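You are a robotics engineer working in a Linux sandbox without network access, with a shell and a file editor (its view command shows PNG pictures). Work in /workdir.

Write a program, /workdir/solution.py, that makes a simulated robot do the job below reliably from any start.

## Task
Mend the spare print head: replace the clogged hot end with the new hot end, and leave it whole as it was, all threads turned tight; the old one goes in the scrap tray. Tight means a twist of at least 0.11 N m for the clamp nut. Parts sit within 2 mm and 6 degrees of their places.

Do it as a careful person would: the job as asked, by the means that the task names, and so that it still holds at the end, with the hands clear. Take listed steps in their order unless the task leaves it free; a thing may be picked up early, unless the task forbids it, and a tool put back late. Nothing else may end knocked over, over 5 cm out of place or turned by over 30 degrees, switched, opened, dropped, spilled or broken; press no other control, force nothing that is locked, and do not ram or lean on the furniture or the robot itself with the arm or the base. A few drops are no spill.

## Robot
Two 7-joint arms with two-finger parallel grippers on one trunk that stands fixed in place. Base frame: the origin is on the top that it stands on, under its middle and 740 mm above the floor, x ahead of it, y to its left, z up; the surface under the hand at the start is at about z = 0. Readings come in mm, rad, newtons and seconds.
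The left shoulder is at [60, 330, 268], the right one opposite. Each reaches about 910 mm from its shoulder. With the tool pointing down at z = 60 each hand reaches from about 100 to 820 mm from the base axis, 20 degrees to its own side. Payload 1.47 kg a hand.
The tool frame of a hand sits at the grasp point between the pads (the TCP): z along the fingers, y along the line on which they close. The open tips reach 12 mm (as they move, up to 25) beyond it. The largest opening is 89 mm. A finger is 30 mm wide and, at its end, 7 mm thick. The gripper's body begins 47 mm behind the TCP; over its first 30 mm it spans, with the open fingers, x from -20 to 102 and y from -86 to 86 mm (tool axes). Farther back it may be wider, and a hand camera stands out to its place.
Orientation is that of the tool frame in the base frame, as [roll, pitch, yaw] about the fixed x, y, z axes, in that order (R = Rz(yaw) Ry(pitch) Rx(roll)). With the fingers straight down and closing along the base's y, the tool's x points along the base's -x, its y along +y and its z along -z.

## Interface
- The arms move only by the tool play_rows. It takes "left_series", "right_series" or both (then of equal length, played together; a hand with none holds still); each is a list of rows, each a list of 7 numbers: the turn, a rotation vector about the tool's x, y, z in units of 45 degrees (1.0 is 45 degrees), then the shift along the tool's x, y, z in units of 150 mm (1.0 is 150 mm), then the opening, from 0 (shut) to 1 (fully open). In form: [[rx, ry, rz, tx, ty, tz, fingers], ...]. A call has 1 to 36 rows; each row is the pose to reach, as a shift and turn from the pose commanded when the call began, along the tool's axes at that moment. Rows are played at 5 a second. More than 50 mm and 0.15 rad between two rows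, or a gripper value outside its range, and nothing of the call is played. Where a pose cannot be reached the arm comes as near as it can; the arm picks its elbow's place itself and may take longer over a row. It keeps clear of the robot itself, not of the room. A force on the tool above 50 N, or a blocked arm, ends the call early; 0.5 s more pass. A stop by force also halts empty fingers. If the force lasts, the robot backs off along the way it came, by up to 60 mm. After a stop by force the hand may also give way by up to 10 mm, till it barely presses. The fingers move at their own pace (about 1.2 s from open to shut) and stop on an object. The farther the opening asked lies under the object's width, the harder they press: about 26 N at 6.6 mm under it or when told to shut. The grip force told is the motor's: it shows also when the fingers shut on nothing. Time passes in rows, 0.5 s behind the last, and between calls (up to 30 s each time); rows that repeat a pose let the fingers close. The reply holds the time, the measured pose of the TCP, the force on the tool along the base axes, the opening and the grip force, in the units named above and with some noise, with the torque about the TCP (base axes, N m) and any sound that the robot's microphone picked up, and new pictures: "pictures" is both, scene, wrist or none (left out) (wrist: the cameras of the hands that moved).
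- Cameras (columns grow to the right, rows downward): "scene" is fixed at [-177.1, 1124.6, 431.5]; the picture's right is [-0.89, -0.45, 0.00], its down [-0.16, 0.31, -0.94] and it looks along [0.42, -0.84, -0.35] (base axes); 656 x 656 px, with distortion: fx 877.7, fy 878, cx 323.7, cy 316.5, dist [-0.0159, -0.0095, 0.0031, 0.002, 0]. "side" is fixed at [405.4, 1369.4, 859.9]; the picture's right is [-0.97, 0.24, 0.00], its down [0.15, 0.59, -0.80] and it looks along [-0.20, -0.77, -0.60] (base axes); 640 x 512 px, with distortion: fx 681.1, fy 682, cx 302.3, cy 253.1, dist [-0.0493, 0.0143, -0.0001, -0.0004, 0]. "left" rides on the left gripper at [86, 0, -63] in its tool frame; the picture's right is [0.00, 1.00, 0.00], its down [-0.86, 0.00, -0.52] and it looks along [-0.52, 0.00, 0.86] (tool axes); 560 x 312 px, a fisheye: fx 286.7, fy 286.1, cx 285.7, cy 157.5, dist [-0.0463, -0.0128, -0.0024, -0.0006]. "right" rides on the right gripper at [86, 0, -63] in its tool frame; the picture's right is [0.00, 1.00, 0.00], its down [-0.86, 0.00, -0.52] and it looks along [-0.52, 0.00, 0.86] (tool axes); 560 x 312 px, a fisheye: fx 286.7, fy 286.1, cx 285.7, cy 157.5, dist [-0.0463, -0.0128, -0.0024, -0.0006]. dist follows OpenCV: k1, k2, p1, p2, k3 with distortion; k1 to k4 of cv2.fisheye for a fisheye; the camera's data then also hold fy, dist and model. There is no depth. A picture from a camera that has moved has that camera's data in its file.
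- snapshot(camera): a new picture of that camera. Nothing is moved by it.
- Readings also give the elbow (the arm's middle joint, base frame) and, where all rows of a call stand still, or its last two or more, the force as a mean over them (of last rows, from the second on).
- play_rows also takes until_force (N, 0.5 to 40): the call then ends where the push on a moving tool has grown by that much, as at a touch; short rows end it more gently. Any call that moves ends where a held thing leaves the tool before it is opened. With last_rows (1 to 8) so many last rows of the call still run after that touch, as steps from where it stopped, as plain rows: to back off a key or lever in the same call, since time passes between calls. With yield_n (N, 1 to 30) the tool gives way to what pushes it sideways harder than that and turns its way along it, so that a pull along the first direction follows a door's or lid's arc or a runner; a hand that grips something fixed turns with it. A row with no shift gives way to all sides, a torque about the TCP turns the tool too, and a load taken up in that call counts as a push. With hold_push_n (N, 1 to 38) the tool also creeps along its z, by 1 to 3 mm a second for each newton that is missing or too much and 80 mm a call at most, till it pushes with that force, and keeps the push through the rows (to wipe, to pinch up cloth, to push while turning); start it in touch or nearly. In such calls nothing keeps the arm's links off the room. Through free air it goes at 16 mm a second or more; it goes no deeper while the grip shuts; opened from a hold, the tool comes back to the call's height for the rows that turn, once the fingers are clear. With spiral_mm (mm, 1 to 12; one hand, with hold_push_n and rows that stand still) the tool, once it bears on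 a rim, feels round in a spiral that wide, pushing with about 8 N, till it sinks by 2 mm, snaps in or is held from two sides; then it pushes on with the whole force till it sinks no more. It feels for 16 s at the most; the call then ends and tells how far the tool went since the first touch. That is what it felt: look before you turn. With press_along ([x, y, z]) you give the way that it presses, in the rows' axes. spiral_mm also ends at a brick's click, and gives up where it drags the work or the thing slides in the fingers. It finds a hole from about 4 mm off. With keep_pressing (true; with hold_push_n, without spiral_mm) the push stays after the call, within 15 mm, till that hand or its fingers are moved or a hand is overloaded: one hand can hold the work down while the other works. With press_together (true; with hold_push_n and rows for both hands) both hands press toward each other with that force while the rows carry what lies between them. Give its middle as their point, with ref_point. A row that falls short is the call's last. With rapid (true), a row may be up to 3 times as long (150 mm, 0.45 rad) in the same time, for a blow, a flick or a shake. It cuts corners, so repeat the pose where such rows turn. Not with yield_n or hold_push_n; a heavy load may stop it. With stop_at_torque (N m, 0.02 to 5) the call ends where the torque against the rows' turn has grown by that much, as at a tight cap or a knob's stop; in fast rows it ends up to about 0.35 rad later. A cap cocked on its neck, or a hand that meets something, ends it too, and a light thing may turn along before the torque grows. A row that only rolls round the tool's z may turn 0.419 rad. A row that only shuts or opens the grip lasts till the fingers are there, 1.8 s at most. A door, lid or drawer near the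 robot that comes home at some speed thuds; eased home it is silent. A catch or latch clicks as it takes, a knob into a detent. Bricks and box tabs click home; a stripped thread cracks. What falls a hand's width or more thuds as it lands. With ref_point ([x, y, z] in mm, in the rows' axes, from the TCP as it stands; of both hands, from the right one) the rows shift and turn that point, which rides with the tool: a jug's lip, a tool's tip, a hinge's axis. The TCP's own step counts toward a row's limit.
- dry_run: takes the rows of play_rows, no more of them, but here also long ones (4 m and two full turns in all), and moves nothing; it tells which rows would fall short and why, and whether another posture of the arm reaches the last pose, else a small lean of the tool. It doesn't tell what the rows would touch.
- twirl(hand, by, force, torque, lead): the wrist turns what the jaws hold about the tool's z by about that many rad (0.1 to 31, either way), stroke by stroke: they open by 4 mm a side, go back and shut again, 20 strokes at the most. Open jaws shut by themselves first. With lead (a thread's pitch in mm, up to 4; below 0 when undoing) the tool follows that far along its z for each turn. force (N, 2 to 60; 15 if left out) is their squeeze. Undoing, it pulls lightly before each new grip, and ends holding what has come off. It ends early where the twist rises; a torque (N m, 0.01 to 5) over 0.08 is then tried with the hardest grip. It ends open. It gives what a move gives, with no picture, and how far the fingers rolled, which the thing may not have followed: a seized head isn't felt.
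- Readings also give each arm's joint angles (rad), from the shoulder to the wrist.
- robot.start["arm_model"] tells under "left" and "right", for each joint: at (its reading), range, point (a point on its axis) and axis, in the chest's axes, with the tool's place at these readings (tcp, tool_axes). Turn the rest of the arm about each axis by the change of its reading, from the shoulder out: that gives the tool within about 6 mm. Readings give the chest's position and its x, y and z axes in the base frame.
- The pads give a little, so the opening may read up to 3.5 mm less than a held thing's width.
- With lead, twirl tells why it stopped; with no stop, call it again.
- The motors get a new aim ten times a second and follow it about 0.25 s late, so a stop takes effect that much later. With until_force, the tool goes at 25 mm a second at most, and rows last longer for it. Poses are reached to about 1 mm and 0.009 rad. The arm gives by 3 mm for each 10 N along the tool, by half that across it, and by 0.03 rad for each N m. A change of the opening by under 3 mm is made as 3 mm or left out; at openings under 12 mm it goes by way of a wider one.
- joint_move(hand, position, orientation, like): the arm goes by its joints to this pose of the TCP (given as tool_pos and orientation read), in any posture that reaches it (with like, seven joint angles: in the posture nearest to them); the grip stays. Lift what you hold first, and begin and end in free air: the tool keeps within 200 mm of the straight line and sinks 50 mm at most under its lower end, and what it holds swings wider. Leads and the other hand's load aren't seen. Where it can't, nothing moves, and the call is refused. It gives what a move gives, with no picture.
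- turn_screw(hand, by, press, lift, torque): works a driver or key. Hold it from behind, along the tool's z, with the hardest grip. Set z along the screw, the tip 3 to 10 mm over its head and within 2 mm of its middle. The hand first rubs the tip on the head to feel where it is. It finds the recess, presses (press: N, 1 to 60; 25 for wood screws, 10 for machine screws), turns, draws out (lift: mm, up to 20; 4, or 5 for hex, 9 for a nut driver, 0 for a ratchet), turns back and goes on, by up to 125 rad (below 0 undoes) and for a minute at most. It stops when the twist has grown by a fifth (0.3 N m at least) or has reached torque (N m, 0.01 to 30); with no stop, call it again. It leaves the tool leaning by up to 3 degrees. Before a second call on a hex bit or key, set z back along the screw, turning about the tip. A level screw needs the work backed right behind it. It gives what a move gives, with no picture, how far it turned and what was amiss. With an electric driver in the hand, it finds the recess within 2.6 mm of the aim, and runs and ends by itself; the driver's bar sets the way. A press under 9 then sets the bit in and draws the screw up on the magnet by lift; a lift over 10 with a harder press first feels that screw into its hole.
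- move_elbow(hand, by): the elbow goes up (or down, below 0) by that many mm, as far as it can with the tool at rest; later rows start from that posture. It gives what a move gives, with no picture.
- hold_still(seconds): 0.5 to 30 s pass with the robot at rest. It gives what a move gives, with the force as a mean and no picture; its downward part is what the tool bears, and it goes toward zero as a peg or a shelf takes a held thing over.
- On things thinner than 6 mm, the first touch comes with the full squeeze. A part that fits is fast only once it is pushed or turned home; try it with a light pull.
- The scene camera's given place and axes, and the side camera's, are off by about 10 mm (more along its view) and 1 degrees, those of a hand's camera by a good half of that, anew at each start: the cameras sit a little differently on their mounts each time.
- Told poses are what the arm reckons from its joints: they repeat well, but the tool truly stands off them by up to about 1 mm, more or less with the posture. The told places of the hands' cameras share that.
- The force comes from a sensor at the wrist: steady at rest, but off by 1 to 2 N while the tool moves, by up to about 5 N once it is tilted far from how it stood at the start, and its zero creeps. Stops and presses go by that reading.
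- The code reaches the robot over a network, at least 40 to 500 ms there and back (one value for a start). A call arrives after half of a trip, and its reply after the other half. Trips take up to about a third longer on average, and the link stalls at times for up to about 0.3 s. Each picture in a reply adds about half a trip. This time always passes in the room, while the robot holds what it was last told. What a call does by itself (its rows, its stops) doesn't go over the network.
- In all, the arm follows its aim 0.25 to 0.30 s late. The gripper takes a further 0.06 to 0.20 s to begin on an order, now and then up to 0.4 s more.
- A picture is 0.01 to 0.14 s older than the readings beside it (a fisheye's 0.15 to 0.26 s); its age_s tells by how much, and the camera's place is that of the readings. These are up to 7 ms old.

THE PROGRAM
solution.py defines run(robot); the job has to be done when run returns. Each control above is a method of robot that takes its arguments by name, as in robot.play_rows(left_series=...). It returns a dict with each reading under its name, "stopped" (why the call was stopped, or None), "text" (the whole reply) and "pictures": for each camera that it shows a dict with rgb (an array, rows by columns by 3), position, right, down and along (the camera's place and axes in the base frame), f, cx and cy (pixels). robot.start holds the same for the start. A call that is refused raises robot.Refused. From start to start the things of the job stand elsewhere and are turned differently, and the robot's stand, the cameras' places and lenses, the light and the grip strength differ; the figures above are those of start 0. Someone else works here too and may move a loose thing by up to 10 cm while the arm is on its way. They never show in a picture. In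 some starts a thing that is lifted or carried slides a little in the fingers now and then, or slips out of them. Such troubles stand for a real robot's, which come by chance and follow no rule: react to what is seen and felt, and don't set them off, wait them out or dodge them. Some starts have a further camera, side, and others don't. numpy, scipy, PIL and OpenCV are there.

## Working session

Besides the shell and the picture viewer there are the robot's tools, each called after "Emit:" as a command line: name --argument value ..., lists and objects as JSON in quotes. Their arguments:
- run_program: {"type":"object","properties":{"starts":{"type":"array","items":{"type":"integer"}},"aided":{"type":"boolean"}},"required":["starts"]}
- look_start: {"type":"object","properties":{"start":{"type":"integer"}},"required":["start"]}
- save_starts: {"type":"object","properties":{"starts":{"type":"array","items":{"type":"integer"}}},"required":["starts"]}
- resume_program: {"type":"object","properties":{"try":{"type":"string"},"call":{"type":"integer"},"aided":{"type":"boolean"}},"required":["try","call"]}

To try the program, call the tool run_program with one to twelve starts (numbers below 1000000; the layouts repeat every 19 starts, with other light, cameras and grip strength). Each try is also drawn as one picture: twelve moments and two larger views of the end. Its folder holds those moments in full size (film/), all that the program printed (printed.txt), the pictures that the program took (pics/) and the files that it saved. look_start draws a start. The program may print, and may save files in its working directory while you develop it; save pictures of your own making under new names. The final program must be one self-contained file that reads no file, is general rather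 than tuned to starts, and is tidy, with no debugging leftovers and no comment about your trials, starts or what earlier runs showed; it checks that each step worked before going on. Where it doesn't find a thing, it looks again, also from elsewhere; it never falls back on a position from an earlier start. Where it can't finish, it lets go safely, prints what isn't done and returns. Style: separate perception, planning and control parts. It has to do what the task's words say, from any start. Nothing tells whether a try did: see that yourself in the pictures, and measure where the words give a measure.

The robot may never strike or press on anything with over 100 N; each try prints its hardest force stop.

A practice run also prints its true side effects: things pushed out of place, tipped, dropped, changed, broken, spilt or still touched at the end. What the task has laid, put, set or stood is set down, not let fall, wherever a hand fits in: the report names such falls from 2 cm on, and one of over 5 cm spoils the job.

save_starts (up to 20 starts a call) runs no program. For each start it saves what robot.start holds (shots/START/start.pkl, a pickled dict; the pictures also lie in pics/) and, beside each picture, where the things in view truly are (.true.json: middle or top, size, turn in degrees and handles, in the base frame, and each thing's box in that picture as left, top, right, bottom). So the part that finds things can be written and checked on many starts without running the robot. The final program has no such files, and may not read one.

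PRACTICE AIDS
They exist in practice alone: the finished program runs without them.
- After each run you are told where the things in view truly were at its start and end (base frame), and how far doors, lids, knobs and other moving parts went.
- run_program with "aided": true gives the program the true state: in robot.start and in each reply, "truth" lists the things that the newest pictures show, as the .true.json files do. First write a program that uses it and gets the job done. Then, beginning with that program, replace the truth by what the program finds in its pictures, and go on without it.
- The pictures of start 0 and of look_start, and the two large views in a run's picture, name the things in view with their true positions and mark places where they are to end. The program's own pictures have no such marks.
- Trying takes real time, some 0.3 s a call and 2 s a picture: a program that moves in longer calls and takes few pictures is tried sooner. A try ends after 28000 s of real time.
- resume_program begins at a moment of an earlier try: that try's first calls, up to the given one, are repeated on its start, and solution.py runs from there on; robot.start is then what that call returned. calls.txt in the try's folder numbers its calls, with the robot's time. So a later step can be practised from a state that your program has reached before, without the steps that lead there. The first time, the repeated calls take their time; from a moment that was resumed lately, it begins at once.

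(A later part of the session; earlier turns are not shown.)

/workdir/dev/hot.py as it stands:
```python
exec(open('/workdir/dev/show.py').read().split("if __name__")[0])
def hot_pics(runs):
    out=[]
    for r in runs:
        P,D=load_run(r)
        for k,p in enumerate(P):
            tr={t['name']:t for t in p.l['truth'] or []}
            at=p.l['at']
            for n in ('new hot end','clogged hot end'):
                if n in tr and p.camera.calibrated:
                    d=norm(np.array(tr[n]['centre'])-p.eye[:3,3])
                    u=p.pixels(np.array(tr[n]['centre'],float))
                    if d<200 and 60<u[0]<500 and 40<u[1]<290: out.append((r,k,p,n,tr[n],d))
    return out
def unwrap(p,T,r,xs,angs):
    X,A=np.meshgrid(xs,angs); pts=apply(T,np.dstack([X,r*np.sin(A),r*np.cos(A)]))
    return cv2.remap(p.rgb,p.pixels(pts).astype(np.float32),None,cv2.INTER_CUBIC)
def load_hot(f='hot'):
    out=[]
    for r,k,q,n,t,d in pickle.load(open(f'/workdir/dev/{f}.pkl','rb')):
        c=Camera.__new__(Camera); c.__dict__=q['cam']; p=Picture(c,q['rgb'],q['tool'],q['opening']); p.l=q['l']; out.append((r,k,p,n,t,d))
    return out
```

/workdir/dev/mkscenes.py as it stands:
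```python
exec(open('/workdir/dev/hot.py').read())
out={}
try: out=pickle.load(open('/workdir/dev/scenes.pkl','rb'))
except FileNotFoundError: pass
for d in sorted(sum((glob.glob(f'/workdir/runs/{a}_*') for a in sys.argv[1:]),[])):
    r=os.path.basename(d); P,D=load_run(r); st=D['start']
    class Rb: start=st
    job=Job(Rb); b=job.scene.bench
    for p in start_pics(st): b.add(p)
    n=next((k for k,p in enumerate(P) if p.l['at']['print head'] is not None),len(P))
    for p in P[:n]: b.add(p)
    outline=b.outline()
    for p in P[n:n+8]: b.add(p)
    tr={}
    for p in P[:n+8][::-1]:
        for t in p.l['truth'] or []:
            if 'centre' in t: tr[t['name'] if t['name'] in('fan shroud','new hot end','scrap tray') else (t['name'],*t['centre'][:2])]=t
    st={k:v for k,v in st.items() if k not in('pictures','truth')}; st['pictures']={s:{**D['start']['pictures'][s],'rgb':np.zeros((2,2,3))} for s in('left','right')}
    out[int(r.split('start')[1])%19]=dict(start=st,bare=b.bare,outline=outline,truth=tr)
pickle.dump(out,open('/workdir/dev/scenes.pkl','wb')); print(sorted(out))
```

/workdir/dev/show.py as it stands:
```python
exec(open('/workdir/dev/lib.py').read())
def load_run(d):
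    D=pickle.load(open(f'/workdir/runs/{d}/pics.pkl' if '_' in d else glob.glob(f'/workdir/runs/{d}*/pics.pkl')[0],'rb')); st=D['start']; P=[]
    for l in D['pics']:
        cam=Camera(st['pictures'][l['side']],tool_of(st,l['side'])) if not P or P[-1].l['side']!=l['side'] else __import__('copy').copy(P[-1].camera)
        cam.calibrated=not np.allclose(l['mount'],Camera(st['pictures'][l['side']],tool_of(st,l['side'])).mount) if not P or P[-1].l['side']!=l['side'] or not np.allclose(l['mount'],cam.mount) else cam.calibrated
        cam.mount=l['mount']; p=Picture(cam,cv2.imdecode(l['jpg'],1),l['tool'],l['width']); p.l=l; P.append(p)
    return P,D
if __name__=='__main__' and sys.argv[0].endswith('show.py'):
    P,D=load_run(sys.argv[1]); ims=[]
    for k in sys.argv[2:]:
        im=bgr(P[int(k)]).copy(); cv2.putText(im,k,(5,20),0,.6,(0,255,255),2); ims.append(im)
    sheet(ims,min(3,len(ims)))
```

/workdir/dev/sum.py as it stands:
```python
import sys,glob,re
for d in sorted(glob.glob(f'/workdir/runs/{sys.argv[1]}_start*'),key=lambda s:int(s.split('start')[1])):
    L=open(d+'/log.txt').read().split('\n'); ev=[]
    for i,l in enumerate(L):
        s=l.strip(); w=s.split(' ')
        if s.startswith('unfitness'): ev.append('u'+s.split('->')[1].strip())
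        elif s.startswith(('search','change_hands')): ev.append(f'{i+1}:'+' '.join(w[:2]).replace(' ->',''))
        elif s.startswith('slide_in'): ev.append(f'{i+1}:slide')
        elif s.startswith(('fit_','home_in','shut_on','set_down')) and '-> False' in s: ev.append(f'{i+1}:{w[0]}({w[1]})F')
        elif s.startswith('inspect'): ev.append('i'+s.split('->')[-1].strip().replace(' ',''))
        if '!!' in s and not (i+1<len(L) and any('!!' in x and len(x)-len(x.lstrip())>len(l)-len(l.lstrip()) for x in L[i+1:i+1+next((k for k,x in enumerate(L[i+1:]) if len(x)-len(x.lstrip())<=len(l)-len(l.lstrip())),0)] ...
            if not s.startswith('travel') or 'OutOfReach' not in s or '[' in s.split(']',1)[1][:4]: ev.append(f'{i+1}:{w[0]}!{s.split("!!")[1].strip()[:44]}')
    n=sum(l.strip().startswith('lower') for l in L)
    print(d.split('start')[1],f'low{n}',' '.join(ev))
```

Emit:
run_program --starts '[39,41,42,44,48,49,50,51,52,54,55,56]' --aided true

```text
start 39: the program ran to its end; ended at 556 s after 309 calls; force stops 0; side effects: none; picture: runs/022_start39/film.png
truly, at the start (base frame, mm): new hot end middle [196.0, 146.0, 11.0], turned 154.0 degrees; fan shroud middle [228.0, 370.0, 50.0], turned -90.0 degrees; clamp nut middle [253.0, 356.0, 70.0], turned -90.0 degrees; clogged hot end middle [209.0, 370.0, 44.0], turned -90.0 degrees; scrap top [230.0, 570.0, 4.0], turned -87.0 degrees; ball bearing middle [290.0, -14.0, 16.0], turned -90.0 degrees; ball bearing middle [289.0, -48.0, 15.0], turned 0.0 degrees; ball bearing middle [289.0, -88.0, 15.0], turned 0.0 degrees; ball bearing middle [289.0, -128.0, 15.0], turned 0.0 degrees; leaflet middle [479.0, -280.0, 133.0], turned -90.0 degrees; scrap tray middle [230.0, 570.0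, 13.0], turned -87.0 degrees
truly, at the end (base frame, mm): new hot end middle [209.0, 370.0, 44.0], turned -90.0 degrees; fan shroud middle [68.0, 456.0, 19.0], turned -46.0 degrees; clamp nut middle [300.0, 450.0, 11.0], turned -58.0 degrees; clogged hot end middle [234.0, 571.0, 15.0], turned 3.0 degrees; scrap top [230.0, 570.0, 4.0], turned -87.0 degrees; leaflet middle [448.0, 431.0, 133.0], turned -101.0 degrees; scrap tray middle [230.0, 570.0, 13.0], turned -87.0 degrees; ball bearing middle [290.0, -14.0, 16.0], turned -90.0 degrees; ball bearing middle [289.0, -48.0, 15.0], turned 0.0 degrees; axle pin middle [141.0, -30.0, 7.0], turned -170.0 degrees; axle pin middle [141.0, -90.0, 7.0], turned -175.0 degrees; axle pin middle [142.0, -150.0, 7.0], turned -180.0 degrees; ball bearing middle [289.0, -88.0, 15.0], turned 0.0 degrees
Stopped: no clear posture for the arm. Not done: put on the fan shroud; put on the clamp nut and tighten it.
calls 309 pics 37 real 771 cpu 80

start 41: the program ran to its end; ended at 719 s after 384 calls; force stops 0; side effects: none; picture: runs/022_start41/film.png
truly, at the start (base frame, mm): new hot end middle [305.0, 193.0, 11.0], turned -97.0 degrees; fan shroud middle [228.0, 370.0, 50.0], turned -90.0 degrees; clamp nut middle [253.0, 356.0, 70.0], turned -90.0 degrees; clogged hot end middle [209.0, 370.0, 44.0], turned -90.0 degrees; scrap top [230.0, 570.0, 4.0], turned -87.0 degrees; ball bearing middle [290.0, -14.0, 16.0], turned -90.0 degrees; ball bearing middle [289.0, -48.0, 15.0], turned 0.0 degrees; ball bearing middle [289.0, -88.0, 15.0], turned 0.0 degrees; scrap tray middle [230.0, 570.0, 13.0], turned -87.0 degrees; ball bearing middle [289.0, -128.0, 15.0], turned 0.0 degrees;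 leaflet middle [491.0, 418.0, 133.0], turned -92.0 degrees; leaflet middle [479.0, -280.0, 133.0], turned -90.0 degrees; axle pin middle [141.0, -30.0, 7.0], turned -170.0 degrees
truly, at the end (base frame, mm): new hot end middle [210.0, 370.0, 44.0], turned -90.0 degrees; fan shroud middle [228.0, 370.0, 50.0], turned -90.0 degrees; clamp nut middle [253.0, 356.0, 70.0], turned 66.0 degrees; clogged hot end middle [230.0, 570.0, 15.0], turned 3.0 degrees; scrap top [230.0, 570.0, 4.0], turned -87.0 degrees; scrap tray middle [230.0, 570.0, 13.0], turned -87.0 degrees; leaflet middle [491.0, 418.0, 133.0], turned -92.0 degrees; leaflet middle [479.0, -280.0, 133.0], turned -90.0 degrees; platter middle [260.0, -480.0, 11.0], turned -90.0 degrees
calls 384 pics 43 real 940 cpu 78

start 42: the program ran to its end; ended at 1189 s after 585 calls; force stops 0; side effects: none; picture: runs/022_start42/film.png
truly, at the start (base frame, mm): new hot end middle [235.0, 264.0, 11.0], turned 48.0 degrees; fan shroud middle [228.0, 370.0, 50.0], turned -90.0 degrees; clamp nut middle [253.0, 356.0, 70.0], turned -90.0 degrees; clogged hot end middle [209.0, 370.0, 44.0], turned -90.0 degrees; scrap top [230.0, 570.0, 4.0], turned -87.0 degrees; ball bearing middle [290.0, -14.0, 16.0], turned -90.0 degrees; ball bearing middle [289.0, -48.0, 15.0], turned 0.0 degrees; ball bearing middle [289.0, -88.0, 15.0], turned 0.0 degrees; ball bearing middle [289.0, -128.0, 15.0], turned 0.0 degrees; axle pin middle [141.0, -30.0, 7.0], turned -170.0 degrees; leaflet middle [479.0, -280.0, 133.0], turned -90.0 degrees; scrap tray middle [230.0, 570.0, 13.0], turned -87.0 degrees; axle pin middle [141.0, -90.0, 7.0], turned -175.0 degrees; axle pin middle [142.0, -150.0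, 7.0], turned -180.0 degrees
truly, at the end (base frame, mm): new hot end middle [209.0, 370.0, 44.0], turned -90.0 degrees; fan shroud middle [35.0, 545.0, 19.0], turned 147.0 degrees; clamp nut middle [57.0, 455.0, 9.0], turned 20.0 degrees; clogged hot end middle [234.0, 584.0, 15.0], turned 179.0 degrees; scrap top [232.0, 585.0, 4.0], turned -91.0 degrees; leaflet middle [413.0, 430.0, 133.0], turned -85.0 degrees; scrap tray middle [232.0, 585.0, 13.0], turned -91.0 degrees; ball bearing middle [290.0, -14.0, 16.0], turned -90.0 degrees; platter middle [260.0, -480.0, 11.0], turned -90.0 degrees; leaflet middle [479.0, -280.0, 133.0], turned -90.0 degrees; ball bearing middle [289.0, -48.0, 15.0], turned 0.0 degrees; axle pin middle [141.0, -30.0, 7.0], turned -170.0 degrees
Stopped: the fan shroud is not to be found. Not done: put on the fan shroud; put on the clamp nut and tighten it.
calls 585 pics 82 real 1182 cpu 144

start 44: the program ran to its end; ended at 959 s after 432 calls; force stops 0; side effects: none; picture: runs/022_start44/film.png
truly, at the start (base frame, mm): new hot end middle [307.0, -278.0, 11.0], turned 18.0 degrees; fan shroud middle [112.0, -72.0, 50.0], turned -45.0 degrees; clamp nut middle [139.0, -64.0, 70.0], turned -45.0 degrees; clogged hot end middle [99.0, -85.0, 44.0], turned -45.0 degrees; scrap top [35.0, -155.0, 4.0], turned 53.0 degrees; leaflet middle [340.0, 17.0, 133.0], turned -49.0 degrees; axle pin middle [418.0, -501.0, 7.0], turned -135.0 degrees; axle pin middle [376.0, -459.0, 7.0], turned -130.0 degrees; ball bearing middle [507.0, -381.0, 15.0], turned 45.0 degrees; ball bearing middle [479.0, -353.0, 15.0], turned 45.0 degrees; axle pin middle [333.0, -416.0, 7.0], turned -125.0 degrees; ball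 bearing middle [451.0, -324.0, 15.0], turned 45.0 degrees; turntable base middle [558.0, -545.0, 30.0], turned -45.0 degrees; ball bearing middle [427.0, -300.0, 16.0], turned -45.0 degrees; leaflet middle [749.0, -355.0, 133.0], turned -45.0 degrees; platter middle [735.0, -651.0, 11.0], turned -45.0 degrees
truly, at the end (base frame, mm): new hot end middle [99.0, -85.0, 44.0], turned -45.0 degrees; fan shroud middle [111.0, -72.0, 50.0], turned -45.0 degrees; clamp nut middle [139.0, -64.0, 70.0], turned 99.0 degrees; clogged hot end middle [42.0, -143.0, 15.0], turned 143.0 degrees; scrap top [35.0, -155.0, 4.0], turned 53.0 degrees; leaflet middle [340.0, 17.0, 133.0], turned -49.0 degrees; scrap tray middle [35.0, -155.0, 13.0], turned 53.0 degrees
calls 432 pics 42 real 1084 cpu 75

start 48: the program ran to its end; ended at 738 s after 362 calls; force stops 0; side effects: none; picture: runs/022_start48/film.png
truly, at the start (base frame, mm): new hot end middle [338.0, 214.0, 11.0], turned 96.0 degrees; fan shroud middle [228.0, 270.0, 50.0], turned -90.0 degrees; clamp nut middle [253.0, 256.0, 70.0], turned -90.0 degrees; clogged hot end middle [209.0, 270.0, 44.0], turned -90.0 degrees; scrap top [133.0, 184.0, 4.0], turned -102.0 degrees; leaflet middle [505.0, 291.0, 133.0], turned -89.0 degrees; ball bearing middle [290.0, -114.0, 16.0], turned -90.0 degrees; ball bearing middle [289.0, -148.0, 15.0], turned 0.0 degrees; ball bearing middle [289.0, -188.0, 15.0], turned 0.0 degrees; scrap tray middle [133.0, 184.0, 13.0], turned -102.0 degrees; ball bearing middle [289.0, -228.0, 15.0], turned 0.0 degrees; axle pin middle [141.0, -130.0, 7.0], turned -170.0 degrees
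truly, at the end (base frame, mm): new hot end middle [210.0, 270.0, 44.0], turned -90.0 degrees; fan shroud middle [228.0, 270.0, 50.0], turned -90.0 degrees; clamp nut middle [253.0, 256.0, 70.0], turned 40.0 degrees; clogged hot end middle [134.0, 183.0, 15.0], turned -12.0 degrees; scrap top [133.0, 184.0, 4.0], turned -102.0 degrees; leaflet middle [505.0, 291.0, 133.0], turned -89.0 degrees; scrap tray middle [133.0, 184.0, 13.0], turned -102.0 degrees; platter middle [260.0, -580.0, 11.0], turned -90.0 degrees
calls 362 pics 43 real 977 cpu 80

start 49: the program ran to its end; ended at 743 s after 375 calls; force stops 0; side effects: none; picture: runs/022_start49/film.png
truly, at the start (base frame, mm): new hot end middle [238.0, 272.0, 11.0], turned -47.0 degrees; fan shroud middle [228.0, 370.0, 50.0], turned -90.0 degrees; clamp nut middle [253.0, 356.0, 70.0], turned -90.0 degrees; clogged hot end middle [209.0, 370.0, 44.0], turned -90.0 degrees; scrap top [230.0, 570.0, 4.0], turned -87.0 degrees; ball bearing middle [290.0, -14.0, 16.0], turned -90.0 degrees; ball bearing middle [289.0, -48.0, 15.0], turned 0.0 degrees; ball bearing middle [289.0, -88.0, 15.0], turned 0.0 degrees; ball bearing middle [289.0, -128.0, 15.0], turned 0.0 degrees; scrap tray middle [230.0, 570.0, 13.0], turned -87.0 degrees; axle pin middle [141.0, -30.0, 7.0], turned -170.0 degrees; axle pin middle [141.0, -90.0, 7.0], turned -175.0 degrees; leaflet middle [479.0, -280.0, 133.0], turned -90.0 degrees; leaflet middle [403.0, 442.0, 133.0], turned -90.0 degrees
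truly, at the end (base frame, mm): new hot end middle [209.0, 370.0, 44.0], turned -90.0 degrees; fan shroud middle [228.0, 370.0, 50.0], turned -90.0 degrees; clamp nut middle [253.0, 356.0, 70.0], turned -26.0 degrees; clogged hot end middle [229.0, 569.0, 15.0], turned 3.0 degrees; scrap top [230.0, 570.0, 4.0], turned -87.0 degrees; leaflet middle [403.0, 442.0, 133.0], turned -90.0 degrees; scrap tray middle [230.0, 570.0, 13.0], turned -87.0 degrees; platter middle [260.0, -480.0, 11.0], turned -90.0 degrees; leaflet middle [479.0, -280.0, 133.0], turned -90.0 degrees
calls 375 pics 43 real 960 cpu 78

start 50: the program ran to its end; ended at 554 s after 261 calls; force stops 0; side effects: none; picture: runs/022_start50/film.png
truly, at the start (base frame, mm): new hot end middle [18.0, 179.0, 11.0], turned 64.0 degrees; fan shroud middle [228.0, 370.0, 50.0], turned -90.0 degrees; clamp nut middle [253.0, 356.0, 70.0], turned -90.0 degrees; clogged hot end middle [209.0, 370.0, 44.0], turned -90.0 degrees; scrap top [230.0, 570.0, 4.0], turned -87.0 degrees; ball bearing middle [290.0, -14.0, 16.0], turned -90.0 degrees; ball bearing middle [289.0, -48.0, 15.0], turned 0.0 degrees; scrap tray middle [230.0, 570.0, 13.0], turned -87.0 degrees; ball bearing middle [289.0, -88.0, 15.0], turned 0.0 degrees; leaflet middle [479.0, -280.0, 133.0], turned -90.0 degrees; ball bearing middle [289.0, -128.0, 15.0], turned 0.0 degrees
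truly, at the end (base frame, mm): new hot end middle [-10.0, 263.0, 11.0], turned 47.0 degrees; fan shroud middle [101.0, 502.0, 19.0], turned 0.0 degrees; clamp nut middle [300.0, 270.0, 11.0], turned -50.0 degrees; clogged hot end middle [235.0, 569.0, 15.0], turned 3.0 degrees; scrap top [230.0, 570.0, 4.0], turned -87.0 degrees; leaflet middle [441.0, 419.0, 133.0], turned -79.0 degrees; scrap tray middle [230.0, 570.0, 13.0], turned -87.0 degrees; ball bearing middle [290.0, -14.0, 16.0], turned -90.0 degrees; axle pin middle [141.0, -90.0, 7.0], turned -175.0 degrees; axle pin middle [141.0, -30.0, 7.0], turned -170.0 degrees; axle pin middle [142.0, -150.0, 7.0], turned -180.0 degrees; ball bearing middle [289.0, -48.0, 15.0], turned 0.0 degrees
Stopped: no clear posture for the arm. Not done: put in the new hot end; put on the fan shroud; put on the clamp nut and tighten it.
calls 261 pics 30 real 741 cpu 75

start 51: the program ran to its end; ended at 809 s after 400 calls; force stops 0; side effects: none; picture: runs/022_start51/film.png
truly, at the start (base frame, mm): new hot end middle [274.0, 343.0, 11.0], turned 47.0 degrees; fan shroud middle [228.0, 270.0, 50.0], turned -90.0 degrees; clamp nut middle [253.0, 256.0, 70.0], turned -90.0 degrees; clogged hot end middle [209.0, 270.0, 44.0], turned -90.0 degrees; scrap top [230.0, 470.0, 4.0], turned -87.0 degrees; leaflet middle [467.0, 298.0, 133.0], turned -81.0 degrees; ball bearing middle [290.0, -114.0, 16.0], turned -90.0 degrees; scrap tray middle [230.0, 470.0, 13.0], turned -87.0 degrees; ball bearing middle [289.0, -148.0, 15.0], turned 0.0 degrees; ball bearing middle [289.0, -188.0, 15.0], turned 0.0 degrees; ball bearing middle [289.0, -228.0, 15.0], turned 0.0 degrees; axle pin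 middle [141.0, -130.0, 7.0], turned -170.0 degrees
truly, at the end (base frame, mm): new hot end middle [210.0, 270.0, 44.0], turned -90.0 degrees; fan shroud middle [228.0, 270.0, 50.0], turned -90.0 degrees; clamp nut middle [253.0, 256.0, 70.0], turned -43.0 degrees; clogged hot end middle [234.0, 470.0, 15.0], turned -177.0 degrees; scrap top [230.0, 470.0, 4.0], turned -87.0 degrees; leaflet middle [467.0, 298.0, 133.0], turned -81.0 degrees; scrap tray middle [230.0, 470.0, 13.0], turned -87.0 degrees; ball bearing middle [290.0, -114.0, 16.0], turned -90.0 degrees; ball bearing middle [289.0, -148.0, 15.0], turned 0.0 degrees; platter middle [260.0, -580.0, 11.0], turned -90.0 degrees; axle pin middle [141.0, -130.0, 7.0], turned -170.0 degrees
calls 400 pics 46 real 1027 cpu 80

start 52: the program ran to its end; ended at 815 s after 410 calls; force stops 0; side effects: none; picture: runs/022_start52/film.png
truly, at the start (base frame, mm): new hot end middle [141.0, 140.0, 11.0], turned -3.0 degrees; fan shroud middle [228.0, 270.0, 50.0], turned -90.0 degrees; clamp nut middle [253.0, 256.0, 70.0], turned -90.0 degrees; clogged hot end middle [209.0, 270.0, 44.0], turned -90.0 degrees; scrap top [230.0, 470.0, 4.0], turned -87.0 degrees; leaflet middle [447.0, 289.0, 133.0], turned -76.0 degrees; scrap tray middle [230.0, 470.0, 13.0], turned -87.0 degrees; ball bearing middle [290.0, -114.0, 16.0], turned -90.0 degrees; ball bearing middle [289.0, -148.0, 15.0], turned 0.0 degrees; ball bearing middle [289.0, -188.0, 15.0], turned 0.0 degrees; ball bearing middle [289.0, -228.0, 15.0], turned 0.0 degrees
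truly, at the end (base frame, mm): new hot end middle [210.0, 270.0, 44.0], turned -90.0 degrees; fan shroud middle [228.0, 270.0, 50.0], turned -90.0 degrees; clamp nut middle [253.0, 256.0, 70.0], turned -70.0 degrees; clogged hot end middle [229.0, 469.0, 15.0], turned -178.0 degrees; scrap top [230.0, 470.0, 4.0], turned -87.0 degrees; leaflet middle [447.0, 289.0, 133.0], turned -76.0 degrees; scrap tray middle [230.0, 470.0, 13.0], turned -87.0 degrees; ball bearing middle [290.0, -114.0, 16.0], turned -90.0 degrees; platter middle [260.0, -580.0, 11.0], turned -90.0 degrees; ball bearing middle [289.0, -148.0, 15.0], turned 0.0 degrees; axle pin middle [141.0, -130.0, 7.0], turned -170.0 degrees
calls 410 pics 46 real 1013 cpu 80

start 54: the program ran to its end; ended at 827 s after 369 calls; force stops 0; side effects: none; picture: runs/022_start54/film.png
truly, at the start (base frame, mm): new hot end middle [286.0, 204.0, 11.0], turned -33.0 degrees; fan shroud middle [228.0, 320.0, 50.0], turned -90.0 degrees; clamp nut middle [253.0, 306.0, 70.0], turned -90.0 degrees; clogged hot end middle [209.0, 320.0, 44.0], turned -90.0 degrees; scrap top [230.0, 520.0, 4.0], turned -87.0 degrees; scrap tray middle [230.0, 520.0, 13.0], turned -87.0 degrees; ball bearing middle [290.0, -64.0, 16.0], turned -90.0 degrees; ball bearing middle [289.0, -98.0, 15.0], turned 0.0 degrees; ball bearing middle [289.0, -138.0, 15.0], turned 0.0 degrees; ball bearing middle [289.0, -178.0, 15.0], turned 0.0 degrees; axle pin middle [141.0, -80.0, 7.0], turned -170.0 degrees
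truly, at the end (base frame, mm): new hot end middle [209.0, 320.0, 44.0], turned -90.0 degrees; fan shroud middle [228.0, 320.0, 50.0], turned -89.0 degrees; clamp nut middle [253.0, 306.0, 70.0], turned 112.0 degrees; clogged hot end middle [229.0, 520.0, 15.0], turned 3.0 degrees; scrap top [230.0, 520.0, 4.0], turned -87.0 degrees; scrap tray middle [230.0, 520.0, 13.0], turned -87.0 degrees; leaflet middle [500.0, 389.0, 133.0], turned -92.0 degrees; leaflet middle [479.0, -330.0, 133.0], turned -90.0 degrees; platter middle [260.0, -530.0, 11.0], turned -90.0 degrees
calls 369 pics 44 real 1027 cpu 79

start 55: the program ran to its end; ended at 830 s after 377 calls; force stops 0; side effects: none; picture: runs/022_start55/film.png
truly, at the start (base frame, mm): new hot end middle [157.0, 155.0, 11.0], turned -115.0 degrees; fan shroud middle [228.0, 270.0, 50.0], turned -90.0 degrees; clamp nut middle [253.0, 256.0, 70.0], turned -90.0 degrees; clogged hot end middle [209.0, 270.0, 44.0], turned -90.0 degrees; scrap top [230.0, 470.0, 4.0], turned -87.0 degrees; leaflet middle [453.0, 266.0, 133.0], turned -74.0 degrees; scrap tray middle [230.0, 470.0, 13.0], turned -87.0 degrees; ball bearing middle [290.0, -114.0, 16.0], turned -90.0 degrees; ball bearing middle [289.0, -148.0, 15.0], turned 0.0 degrees; ball bearing middle [289.0, -188.0, 15.0], turned 0.0 degrees
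truly, at the end (base frame, mm): new hot end middle [210.0, 270.0, 44.0], turned -90.0 degrees; fan shroud middle [228.0, 269.0, 50.0], turned -90.0 degrees; clamp nut middle [253.0, 256.0, 70.0], turned 1.0 degrees; clogged hot end middle [231.0, 469.0, 15.0], turned 3.0 degrees; scrap top [230.0, 470.0, 4.0], turned -87.0 degrees; leaflet middle [453.0, 266.0, 133.0], turned -74.0 degrees; scrap tray middle [230.0, 470.0, 13.0], turned -87.0 degrees; platter middle [260.0, -580.0, 11.0], turned -90.0 degrees
calls 377 pics 43 real 1032 cpu 77

start 56: the program ran to its end; ended at 941 s after 409 calls; force stops 0; side effects: none; picture: runs/022_start56/film.png
truly, at the start (base frame, mm): new hot end middle [220.0, 137.0, 11.0], turned -67.0 degrees; fan shroud middle [122.0, 80.0, 50.0], turned 90.0 degrees; clamp nut middle [97.0, 94.0, 70.0], turned 90.0 degrees; clogged hot end middle [141.0, 80.0, 44.0], turned 90.0 degrees; scrap top [120.0, -120.0, 4.0], turned 93.0 degrees; axle pin middle [209.0, 480.0, 7.0], turned 10.0 degrees; axle pin middle [209.0, 540.0, 7.0], turned 5.0 degrees; axle pin middle [208.0, 600.0, 7.0], turned 0.0 degrees
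truly, at the end (base frame, mm): new hot end middle [140.0, 80.0, 44.0], turned 90.0 degrees; fan shroud middle [122.0, 80.0, 50.0], turned 90.0 degrees; clamp nut middle [97.0, 94.0, 70.0], turned 163.0 degrees; clogged hot end middle [120.0, -118.0, 15.0], turned 63.0 degrees; scrap top [120.0, -120.0, 4.0], turned 93.0 degrees; leaflet middle [-155.0, 3.0, 133.0], turned 90.0 degrees; scrap tray middle [120.0, -120.0, 13.0], turned 93.0 degrees; ball bearing middle [60.0, 464.0, 16.0], turned 90.0 degrees
calls 409 pics 46 real 1097 cpu 81
```

```bash
cd /workdir; python3 dev/sum.py 022 | cut -c1-700; python3 dev/mkscenes.py 022 2>&1 | tail -1
```

```text
39 low4 u1.12 uinf 13:change_hands  i[[-0.05,0.08,-0.53,0.0,-0.91,0.11],pic32] 235:home_in(fan_shroud)F 239:search fan_shroud 245:travel!OutOfReach('the arm did not get there: it fo 250:change_hands 
41 low6 u1.28 uinf 15:change_hands  i[[-0.05,-0.09,-0.79,-0.0,-1.29,0.18],pic32] i[[-0.13,0.05,0.03,-0.33,0.11,-0.0],pic37] i[[0.02,0.04,0.44,-0.64,-0.01,-0.0],pic42]
42 low4 u4.84 uinf 14:change_hands  175:pick!Slipped('the clogged hot end slipped out of  190:search clogged_end 223:pick!Slipped('the new hot end slipped out of the  236:search new_end i[[-0.04,0.14,0.2,-0.0,-0.32,0.15],pic41] i[[0.03,0.1,0.82,0.0,0.23,-0.04],pic44] 286:pick!Slipped('the fan shroud slipped out of the f 301:search fan_shroud
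44 low6 u27.78 u16.27 18:change_hands  i[[0.12,0.0,0.54,0.0,0.64,0.26],pic31] i[[0.13,-0.35,-0.07,-1.11,-0.28,0.36],pic36] i[[0.05,-0.02,0.12,-0.28,0.77,-0.0],pic41]
48 low6 u1.10 uinf 15:change_hands  i[[0.07,0.11,0.24,-0.0,0.2,0.28],pic32] i[[0.53,-0.16,-0.0,-0.18,-0.96,0.06],pic37] i[[0.1,0.0,0.01,-0.31,1.08,-0.0],pic42]
49 low6 u4.34 uinf 14:change_hands  227:slide i[[-0.14,-0.07,-0.6,0.0,-1.18,0.07],pic32] i[[0.37,0.2,0.45,-0.03,-0.45,-0.04],pic37] i[[0.0,-0.01,0.09,-0.38,-0.34,0.0],pic42]
50 low3 u1.99 uinf 15:change_hands  206:home_in(new_end)F 211:travel!OutOfReach('no clear posture for the arm') 212:change_hands 
51 low6 u7.11 uinf 14:change_hands  i[[0.11,0.11,0.08,0.0,0.45,-0.18],pic32] i[[-0.02,0.15,-0.68,-0.0,-0.93,0.06],pic35] i[[0.52,-0.09,0.33,-0.18,-0.34,-0.13],pic40] i[[0.02,0.04,0.01,-0.13,0.47,0.0],pic45]
52 low6 u1.13 uinf 14:change_hands  226:slide i[[0.11,-0.08,0.22,0.0,0.55,-0.05],pic32] i[[-0.03,0.23,-0.73,0.0,-1.27,-0.06],pic35] i[[0.45,-0.25,0.5,-0.15,-0.39,0.15],pic40] i[[0.04,0.02,-0.01,-0.39,0.45,0.0],pic45]
54 low7 u1.64 uinf 14:change_hands  167:set_down(fan_shroud)F i[[-0.09,-0.23,-0.44,0.0,-1.23,0.1],pic33] i[[0.37,0.01,0.25,0.27,-0.59,0.12],pic38] i[[0.05,0.03,0.08,-0.7,0.05,0.0],pic43]
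55 low6 u1.50 uinf 13:change_hands  i[[-0.07,0.06,-0.93,-0.0,-0.92,-0.03],pic32] i[[0.32,-0.21,0.31,0.13,-0.03,-0.09],pic37] i[[0.03,0.05,-0.25,-0.97,0.24,0.0],pic42]
56 low6 u1.69 u3.97 16:change_hands  i[[-0.07,0.21,-0.99,-0.0,-0.87,0.18],pic32] i[[-0.05,0.08,-0.6,-0.0,-0.73,0.04],pic35] i[[0.82,0.17,0.63,-0.26,-1.32,0.3],pic40] i[[0.04,-0.0,0.14,-0.1,0.43,0.0],pic45]
[0, 1, 2, 3, 4, 5, 6, 7, 8, 9, 10, 11, 12, 13, 14, 15, 16, 17, 18]
```

```bash
cd /workdir; for s in 39 42 50; do echo == $s; grep -v "^ *#" runs/022_start$s/log.txt | grep -n "park\|search\|!!\|set_down\|spot" | tail -n +9 | cut -c1-170 | head -32; done; cat dev/tr.py
```

```text
== 39
71: park clamp_nut -> True 
75:  set_down clamp_nut (300.00 450.00 0.00 | 0.0 0.0 -90.0) -> True 
77:  spot pic19  -> S (300.01 450.38 0.00 | 0.0 0.0 -90.5) sup 0.92
85: park fan_shroud -> True 
89:  set_down fan_shroud (109.90 519.90 0.00 | 0.0 0.0 45.0) -> True 
91:  spot pic23  -> S (109.09 519.63 0.00 | 0.0 0.0 45.0) sup 0.76
103:  spot pic26  [[,(229.80 569.00 120.60 | 0.2 0.0 93.0)]] -> S (229.91 570.10 -0.00 | 0.0 0.0 93.3) sup 0.82
104:  set_down clogged_end (229.91 570.10 14.76 | 0.0 0.0 93.3) -> True 
110:   spot pic28  -> S (195.44 146.58 10.76 | 0.0 0.0 -115.1) sup 0.55
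111:   spot pic29  -> S (195.50 146.64 10.76 | 0.0 0.0 -116.0) sup 0.54
124:shift_part fan_shroud  !! OutOfReach('no clear posture for the arm')
125: pick fan_shroud !! OutOfReach('the arm did not get there: it found no way there; nothing moved')
128:   spot pic33  -> S (109.25 519.85 0.00 | 0.0 0.0 45.1) sup 0.80
129:   spot pic34  -> None (109.25 519.85 0.00 | 0.0 0.0 45.1) sup 0.80
130:   search fan_shroud -> None 
134:     spot pic36  -> S (69.32 457.12 0.00 | 0.0 0.0 44.2) sup 0.70
135:  travel [[0,[(59.28 447.36 140.00 | 180.0 0.0 44.2),(59.28 447.36 37.00 | 180.0 0.0 44.2)]]] [fan_shroud] !! OutOfReach('the arm did not get there: it found no way t
136: change_hands  !! OutOfReach('no clear posture for the arm')
138:  calibrate fan_shroud !! OutOfReach('no clear posture for the arm')
139:   travel [36] !! OutOfReach('no clear posture for the arm')
== 42
71: park clamp_nut -> True 
75:  set_down clamp_nut (140.00 470.00 0.00 | 0.0 0.0 180.0) -> True 
77:  spot pic19  -> S (139.95 469.83 0.00 | 0.0 0.0 -179.9) sup 0.91
85: park fan_shroud -> True 
89:  set_down fan_shroud (100.00 564.00 0.00 | 0.0 0.0 90.0) -> True 
91:  spot pic23  -> S (100.23 563.59 0.00 | 0.0 0.0 89.9) sup 0.78
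93: pick clogged_end !! Slipped('the clogged hot end slipped out of the fingers')
99: search clogged_end -> None 
103:   spot pic27  -> S (183.50 455.19 10.76 | 0.0 0.0 9.0) sup 0.47
107:   spot pic28  -> S (183.47 455.38 10.76 | 0.0 0.0 8.3) sup 0.55
108:   spot pic29  -> S (183.51 454.79 10.76 | 0.0 0.0 9.4) sup 0.50
114:  spot pic30  [[,(231.40 570.17 117.87 | 0.2 0.1 -86.7)]] -> S (232.44 585.55 0.00 | 0.0 0.0 88.9) sup 0.33
118:  spot pic31  [[,(232.35 585.27 118.41 | 0.1 -0.1 -91.1)]] -> S (232.11 584.85 0.00 | 0.0 0.0 88.9) sup 0.93
119:  set_down clogged_end (232.11 584.85 14.76 | 0.0 0.0 -91.1) -> True 
122: pick new_end !! Slipped('the new hot end slipped out of the fingers')
125:   spot pic33  -> S (235.19 264.00 10.76 | 0.0 0.0 137.5) sup 0.70
126:   spot pic34  -> S (235.07 263.79 10.76 | 0.0 0.0 137.7) sup 0.72
128: search new_end -> None 
132:   spot pic36  -> S (234.81 263.45 10.76 | 0.0 0.0 137.9) sup 0.55
136:   spot pic37  -> S (234.59 263.39 10.76 | 0.0 0.0 136.9) sup 0.67
137:   spot pic38  -> S (234.99 263.53 10.76 | 0.0 0.0 137.1) sup 0.64
157:shift_part fan_shroud  !! Trouble('the fan shroud is not to be found')
158: pick fan_shroud !! Slipped('the fan shroud slipped out of the fingers')
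161:   spot pic45  -> S (100.32 563.33 0.00 | 0.0 0.0 89.7) sup 0.77
162:   spot pic46  -> S (100.11 563.37 0.00 | 0.0 0.0 89.8) sup 0.80
164: search fan_shroud !! Trouble('the fan shroud is not to be found')
168:   spot pic48  -> None (55.10 585.12 0.00 | 0.0 0.0 -117.1) sup 0.80
172:   spot pic50  -> None (43.63 552.45 0.00 | 0.0 0.0 137.9) sup 0.80
178:   spot pic53  -> None (50.23 570.06 0.00 | 0.0 0.0 -120.0) sup 0.80
184:   spot pic56  -> None (9.31 540.76 0.00 | 0.0 0.0 12.1) sup 0.80
189:  travel [24] !! OutOfReach('the arm did not get there: it found no way there; nothing moved')
195:   spot pic61  -> None (-6.15 554.55 0.00 | 0.0 0.0 -24.3) sup 0.80
== 50
71: park clamp_nut -> True 
75:  set_down clamp_nut (300.00 270.00 0.00 | 0.0 0.0 135.0) -> True 
77:  spot pic19  -> S (300.28 270.18 0.00 | 0.0 0.0 135.3) sup 0.71
85: park fan_shroud -> True 
89:  set_down fan_shroud (100.00 504.00 0.00 | 0.0 0.0 90.0) -> True 
91:  spot pic23  -> S (100.52 503.64 0.00 | 0.0 0.0 90.0) sup 0.73
103:  spot pic26  [[,(230.26 569.63 121.97 | -0.0 -0.1 92.9)]] -> S (230.13 569.89 0.00 | 0.0 0.0 93.0) sup 0.80
104:  set_down clogged_end (230.13 569.89 14.76 | 0.0 0.0 93.0) -> True 
106:shift_part new_end  !! OutOfReach('no clear posture for the arm')
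107: pick new_end !! OutOfReach('no clear posture for the arm')
110:   spot pic28  -> S (18.46 178.39 10.76 | 0.0 0.0 153.7) sup 0.64
111:   spot pic29  -> S (-9.80 263.29 10.76 | 0.0 0.0 137.0) sup 0.72
112:  travel [5] [new_end] !! OutOfReach('no clear posture for the arm')
113: change_hands  !! OutOfReach('no clear posture for the arm')
115:  calibrate fan_shroud !! OutOfReach('no clear posture for the arm')
116:   travel [36] !! OutOfReach('no clear posture for the arm')
import sys,pickle
def tr(r,name):
    D=pickle.load(open(f'/workdir/runs/{r}/pics.pkl','rb')); last=None; out=[]
    for k,l in enumerate(D['pics']):
        for t in l['truth'] or []:
            if t['name']==name:
                s='%s y%d t%d'%(','.join('%d'%v for v in t['centre']),t['yaw'],t['tilt'])
                if s!=last: out.append(f'{k}:{s}')
                last=s
    print(r,name,' | '.join(out))
for r in sys.argv[2:]: tr(r,{'n':'new hot end','o':'clogged hot end','s':'fan shroud','u':'clamp nut'}[sys.argv[1]])
```

```bash
cd /workdir; sed -n 233,256p runs/022_start39/log.txt | cut -c1-260; grep -c REFUSED runs/022*/log.txt runs/021*/log.txt | grep -v :0; grep -h REFUSED -B1 runs/022_start42/log.txt | cut -c1-250 | head; python3 dev/tr.py s 022_start42;python3 dev/tr.py u 022_start42; python3 dev/tr.py o 022_start42; python3 dev/show.py 022_start42 46 47 48 50 53 56
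```

```text
  #268 t502 p2 [209.2, 369.4, 140.5] yaw 0 w 58.3 F [0.4, -0.2, -0.1] Mz 0.00 q [1.8, 0.7, -2.5, 2.8, -2.6, -1.0, 2.1]  err [-0.4, -0.5, 0.5]
  travel [[0,[(99.20 509.72 140.00 | 180.0 0.0 45.0),(99.20 509.72 37.00 | 180.0 0.0 45.0)]]] [fan_shroud] -> 0 q [0.65, 0.56, -2.34, 2.69, -2.64, -0.94, 1.84]
  home_in fan_shroud (-14.00 -0.00 37.00 | 180.0 0.0 0.0) -> False 
   spot pic33  -> S (109.25 519.85 0.00 | 0.0 0.0 45.1) sup 0.80
   #274 t511 p4 {'until': 8}[98.7, 509.9, 72.2] yaw 45 w 58.3 F [0.2, -0.1, 0.1] Mz 0.01 q [0.5, 0.4, -2.1, 2.8, -2.6, -0.6, 1.9]  err [-0.7, -0.0, 0.2]
   spot pic34  -> None (109.25 519.85 0.00 | 0.0 0.0 45.1) sup 0.80
   search fan_shroud -> None 
    travel [24] -> 2 q [0.64, 0.79, -2.56, 2.54, -2.49, -1.22, 1.94]
     #277 t514 p4 [98.7, 509.7, 140.1] yaw 45 w 58.3 F [0.3, -0.1, -0.1] Mz 0.00 q [0.7, 0.6, -2.3, 2.7, -2.6, -0.9, 1.8]  err [-0.7, -0.2, 0.1]
    confirm fan_shroud [pic35] -> True 
     travel [36] -> 2 q [0.52, 0.8, -2.41, 2.74, -2.58, -1.12, 1.87]
     spot pic36  -> S (69.32 457.12 0.00 | 0.0 0.0 44.2) sup 0.70
  travel [[0,[(59.28 447.36 140.00 | 180.0 0.0 44.2),(59.28 447.36 37.00 | 180.0 0.0 44.2)]]] [fan_shroud] !! OutOfReach('the arm did not get there: it found no way there; nothing moved')
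   #284 joint_move REFUSED it found no way there; nothing moved
   #285 joint_move REFUSED it found no way there; nothing moved
   #286 joint_move REFUSED it found no way there; nothing moved
   #287 joint_move REFUSED it found no way there; nothing moved
 change_hands  !! OutOfReach('no clear posture for the arm')
  travel [96] -> 86 q [0.78, -0.21, 0.67, 1.66, 0.12, 1.65, -1.68]
  calibrate fan_shroud !! OutOfReach('no clear posture for the arm')
   travel [36] !! OutOfReach('no clear posture for the arm')
withdraw  -> None 
 travel [36] -> 10 q [0.74, 1.01, 1.17, 0.96, -0.89, 1.61, 2.63]
runs/022_start39/log.txt:5
runs/022_start42/log.txt:4
runs/022_start49/log.txt:1
runs/022_start50/log.txt:1
runs/021_start10/log.txt:2
runs/021_start11/log.txt:1
runs/021_start3/log.txt:1
  travel [24] !! OutOfReach('the arm did not get there: it found no way there; nothing moved')
   #399 joint_move REFUSED it found no way there; nothing moved
   #400 joint_move REFUSED it found no way there; nothing moved
   #404 joint_move REFUSED it found no way there; nothing moved
   #405 joint_move REFUSED it found no way there; nothing moved
022_start42 fan shroud 0:228,370,50 y-90 t0 | 22:100,561,118 y0 t2 | 23:100,562,19 y0 t0 | 47:35,545,19 y147 t180
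022_start42 clamp nut 0:253,356,70 y-90 t0 | 18:140,470,117 y13 t0 | 19:140,470,11 y13 t0 | 29:57,455,9 y20 t69
022_start42 clogged hot end 0:209,370,44 y-90 t0 | 26:184,455,11 y-80 t81 | 30:231,569,118 y-177 t69 | 31:232,585,119 y179 t69 | 32:234,584,15 y179 t82
```

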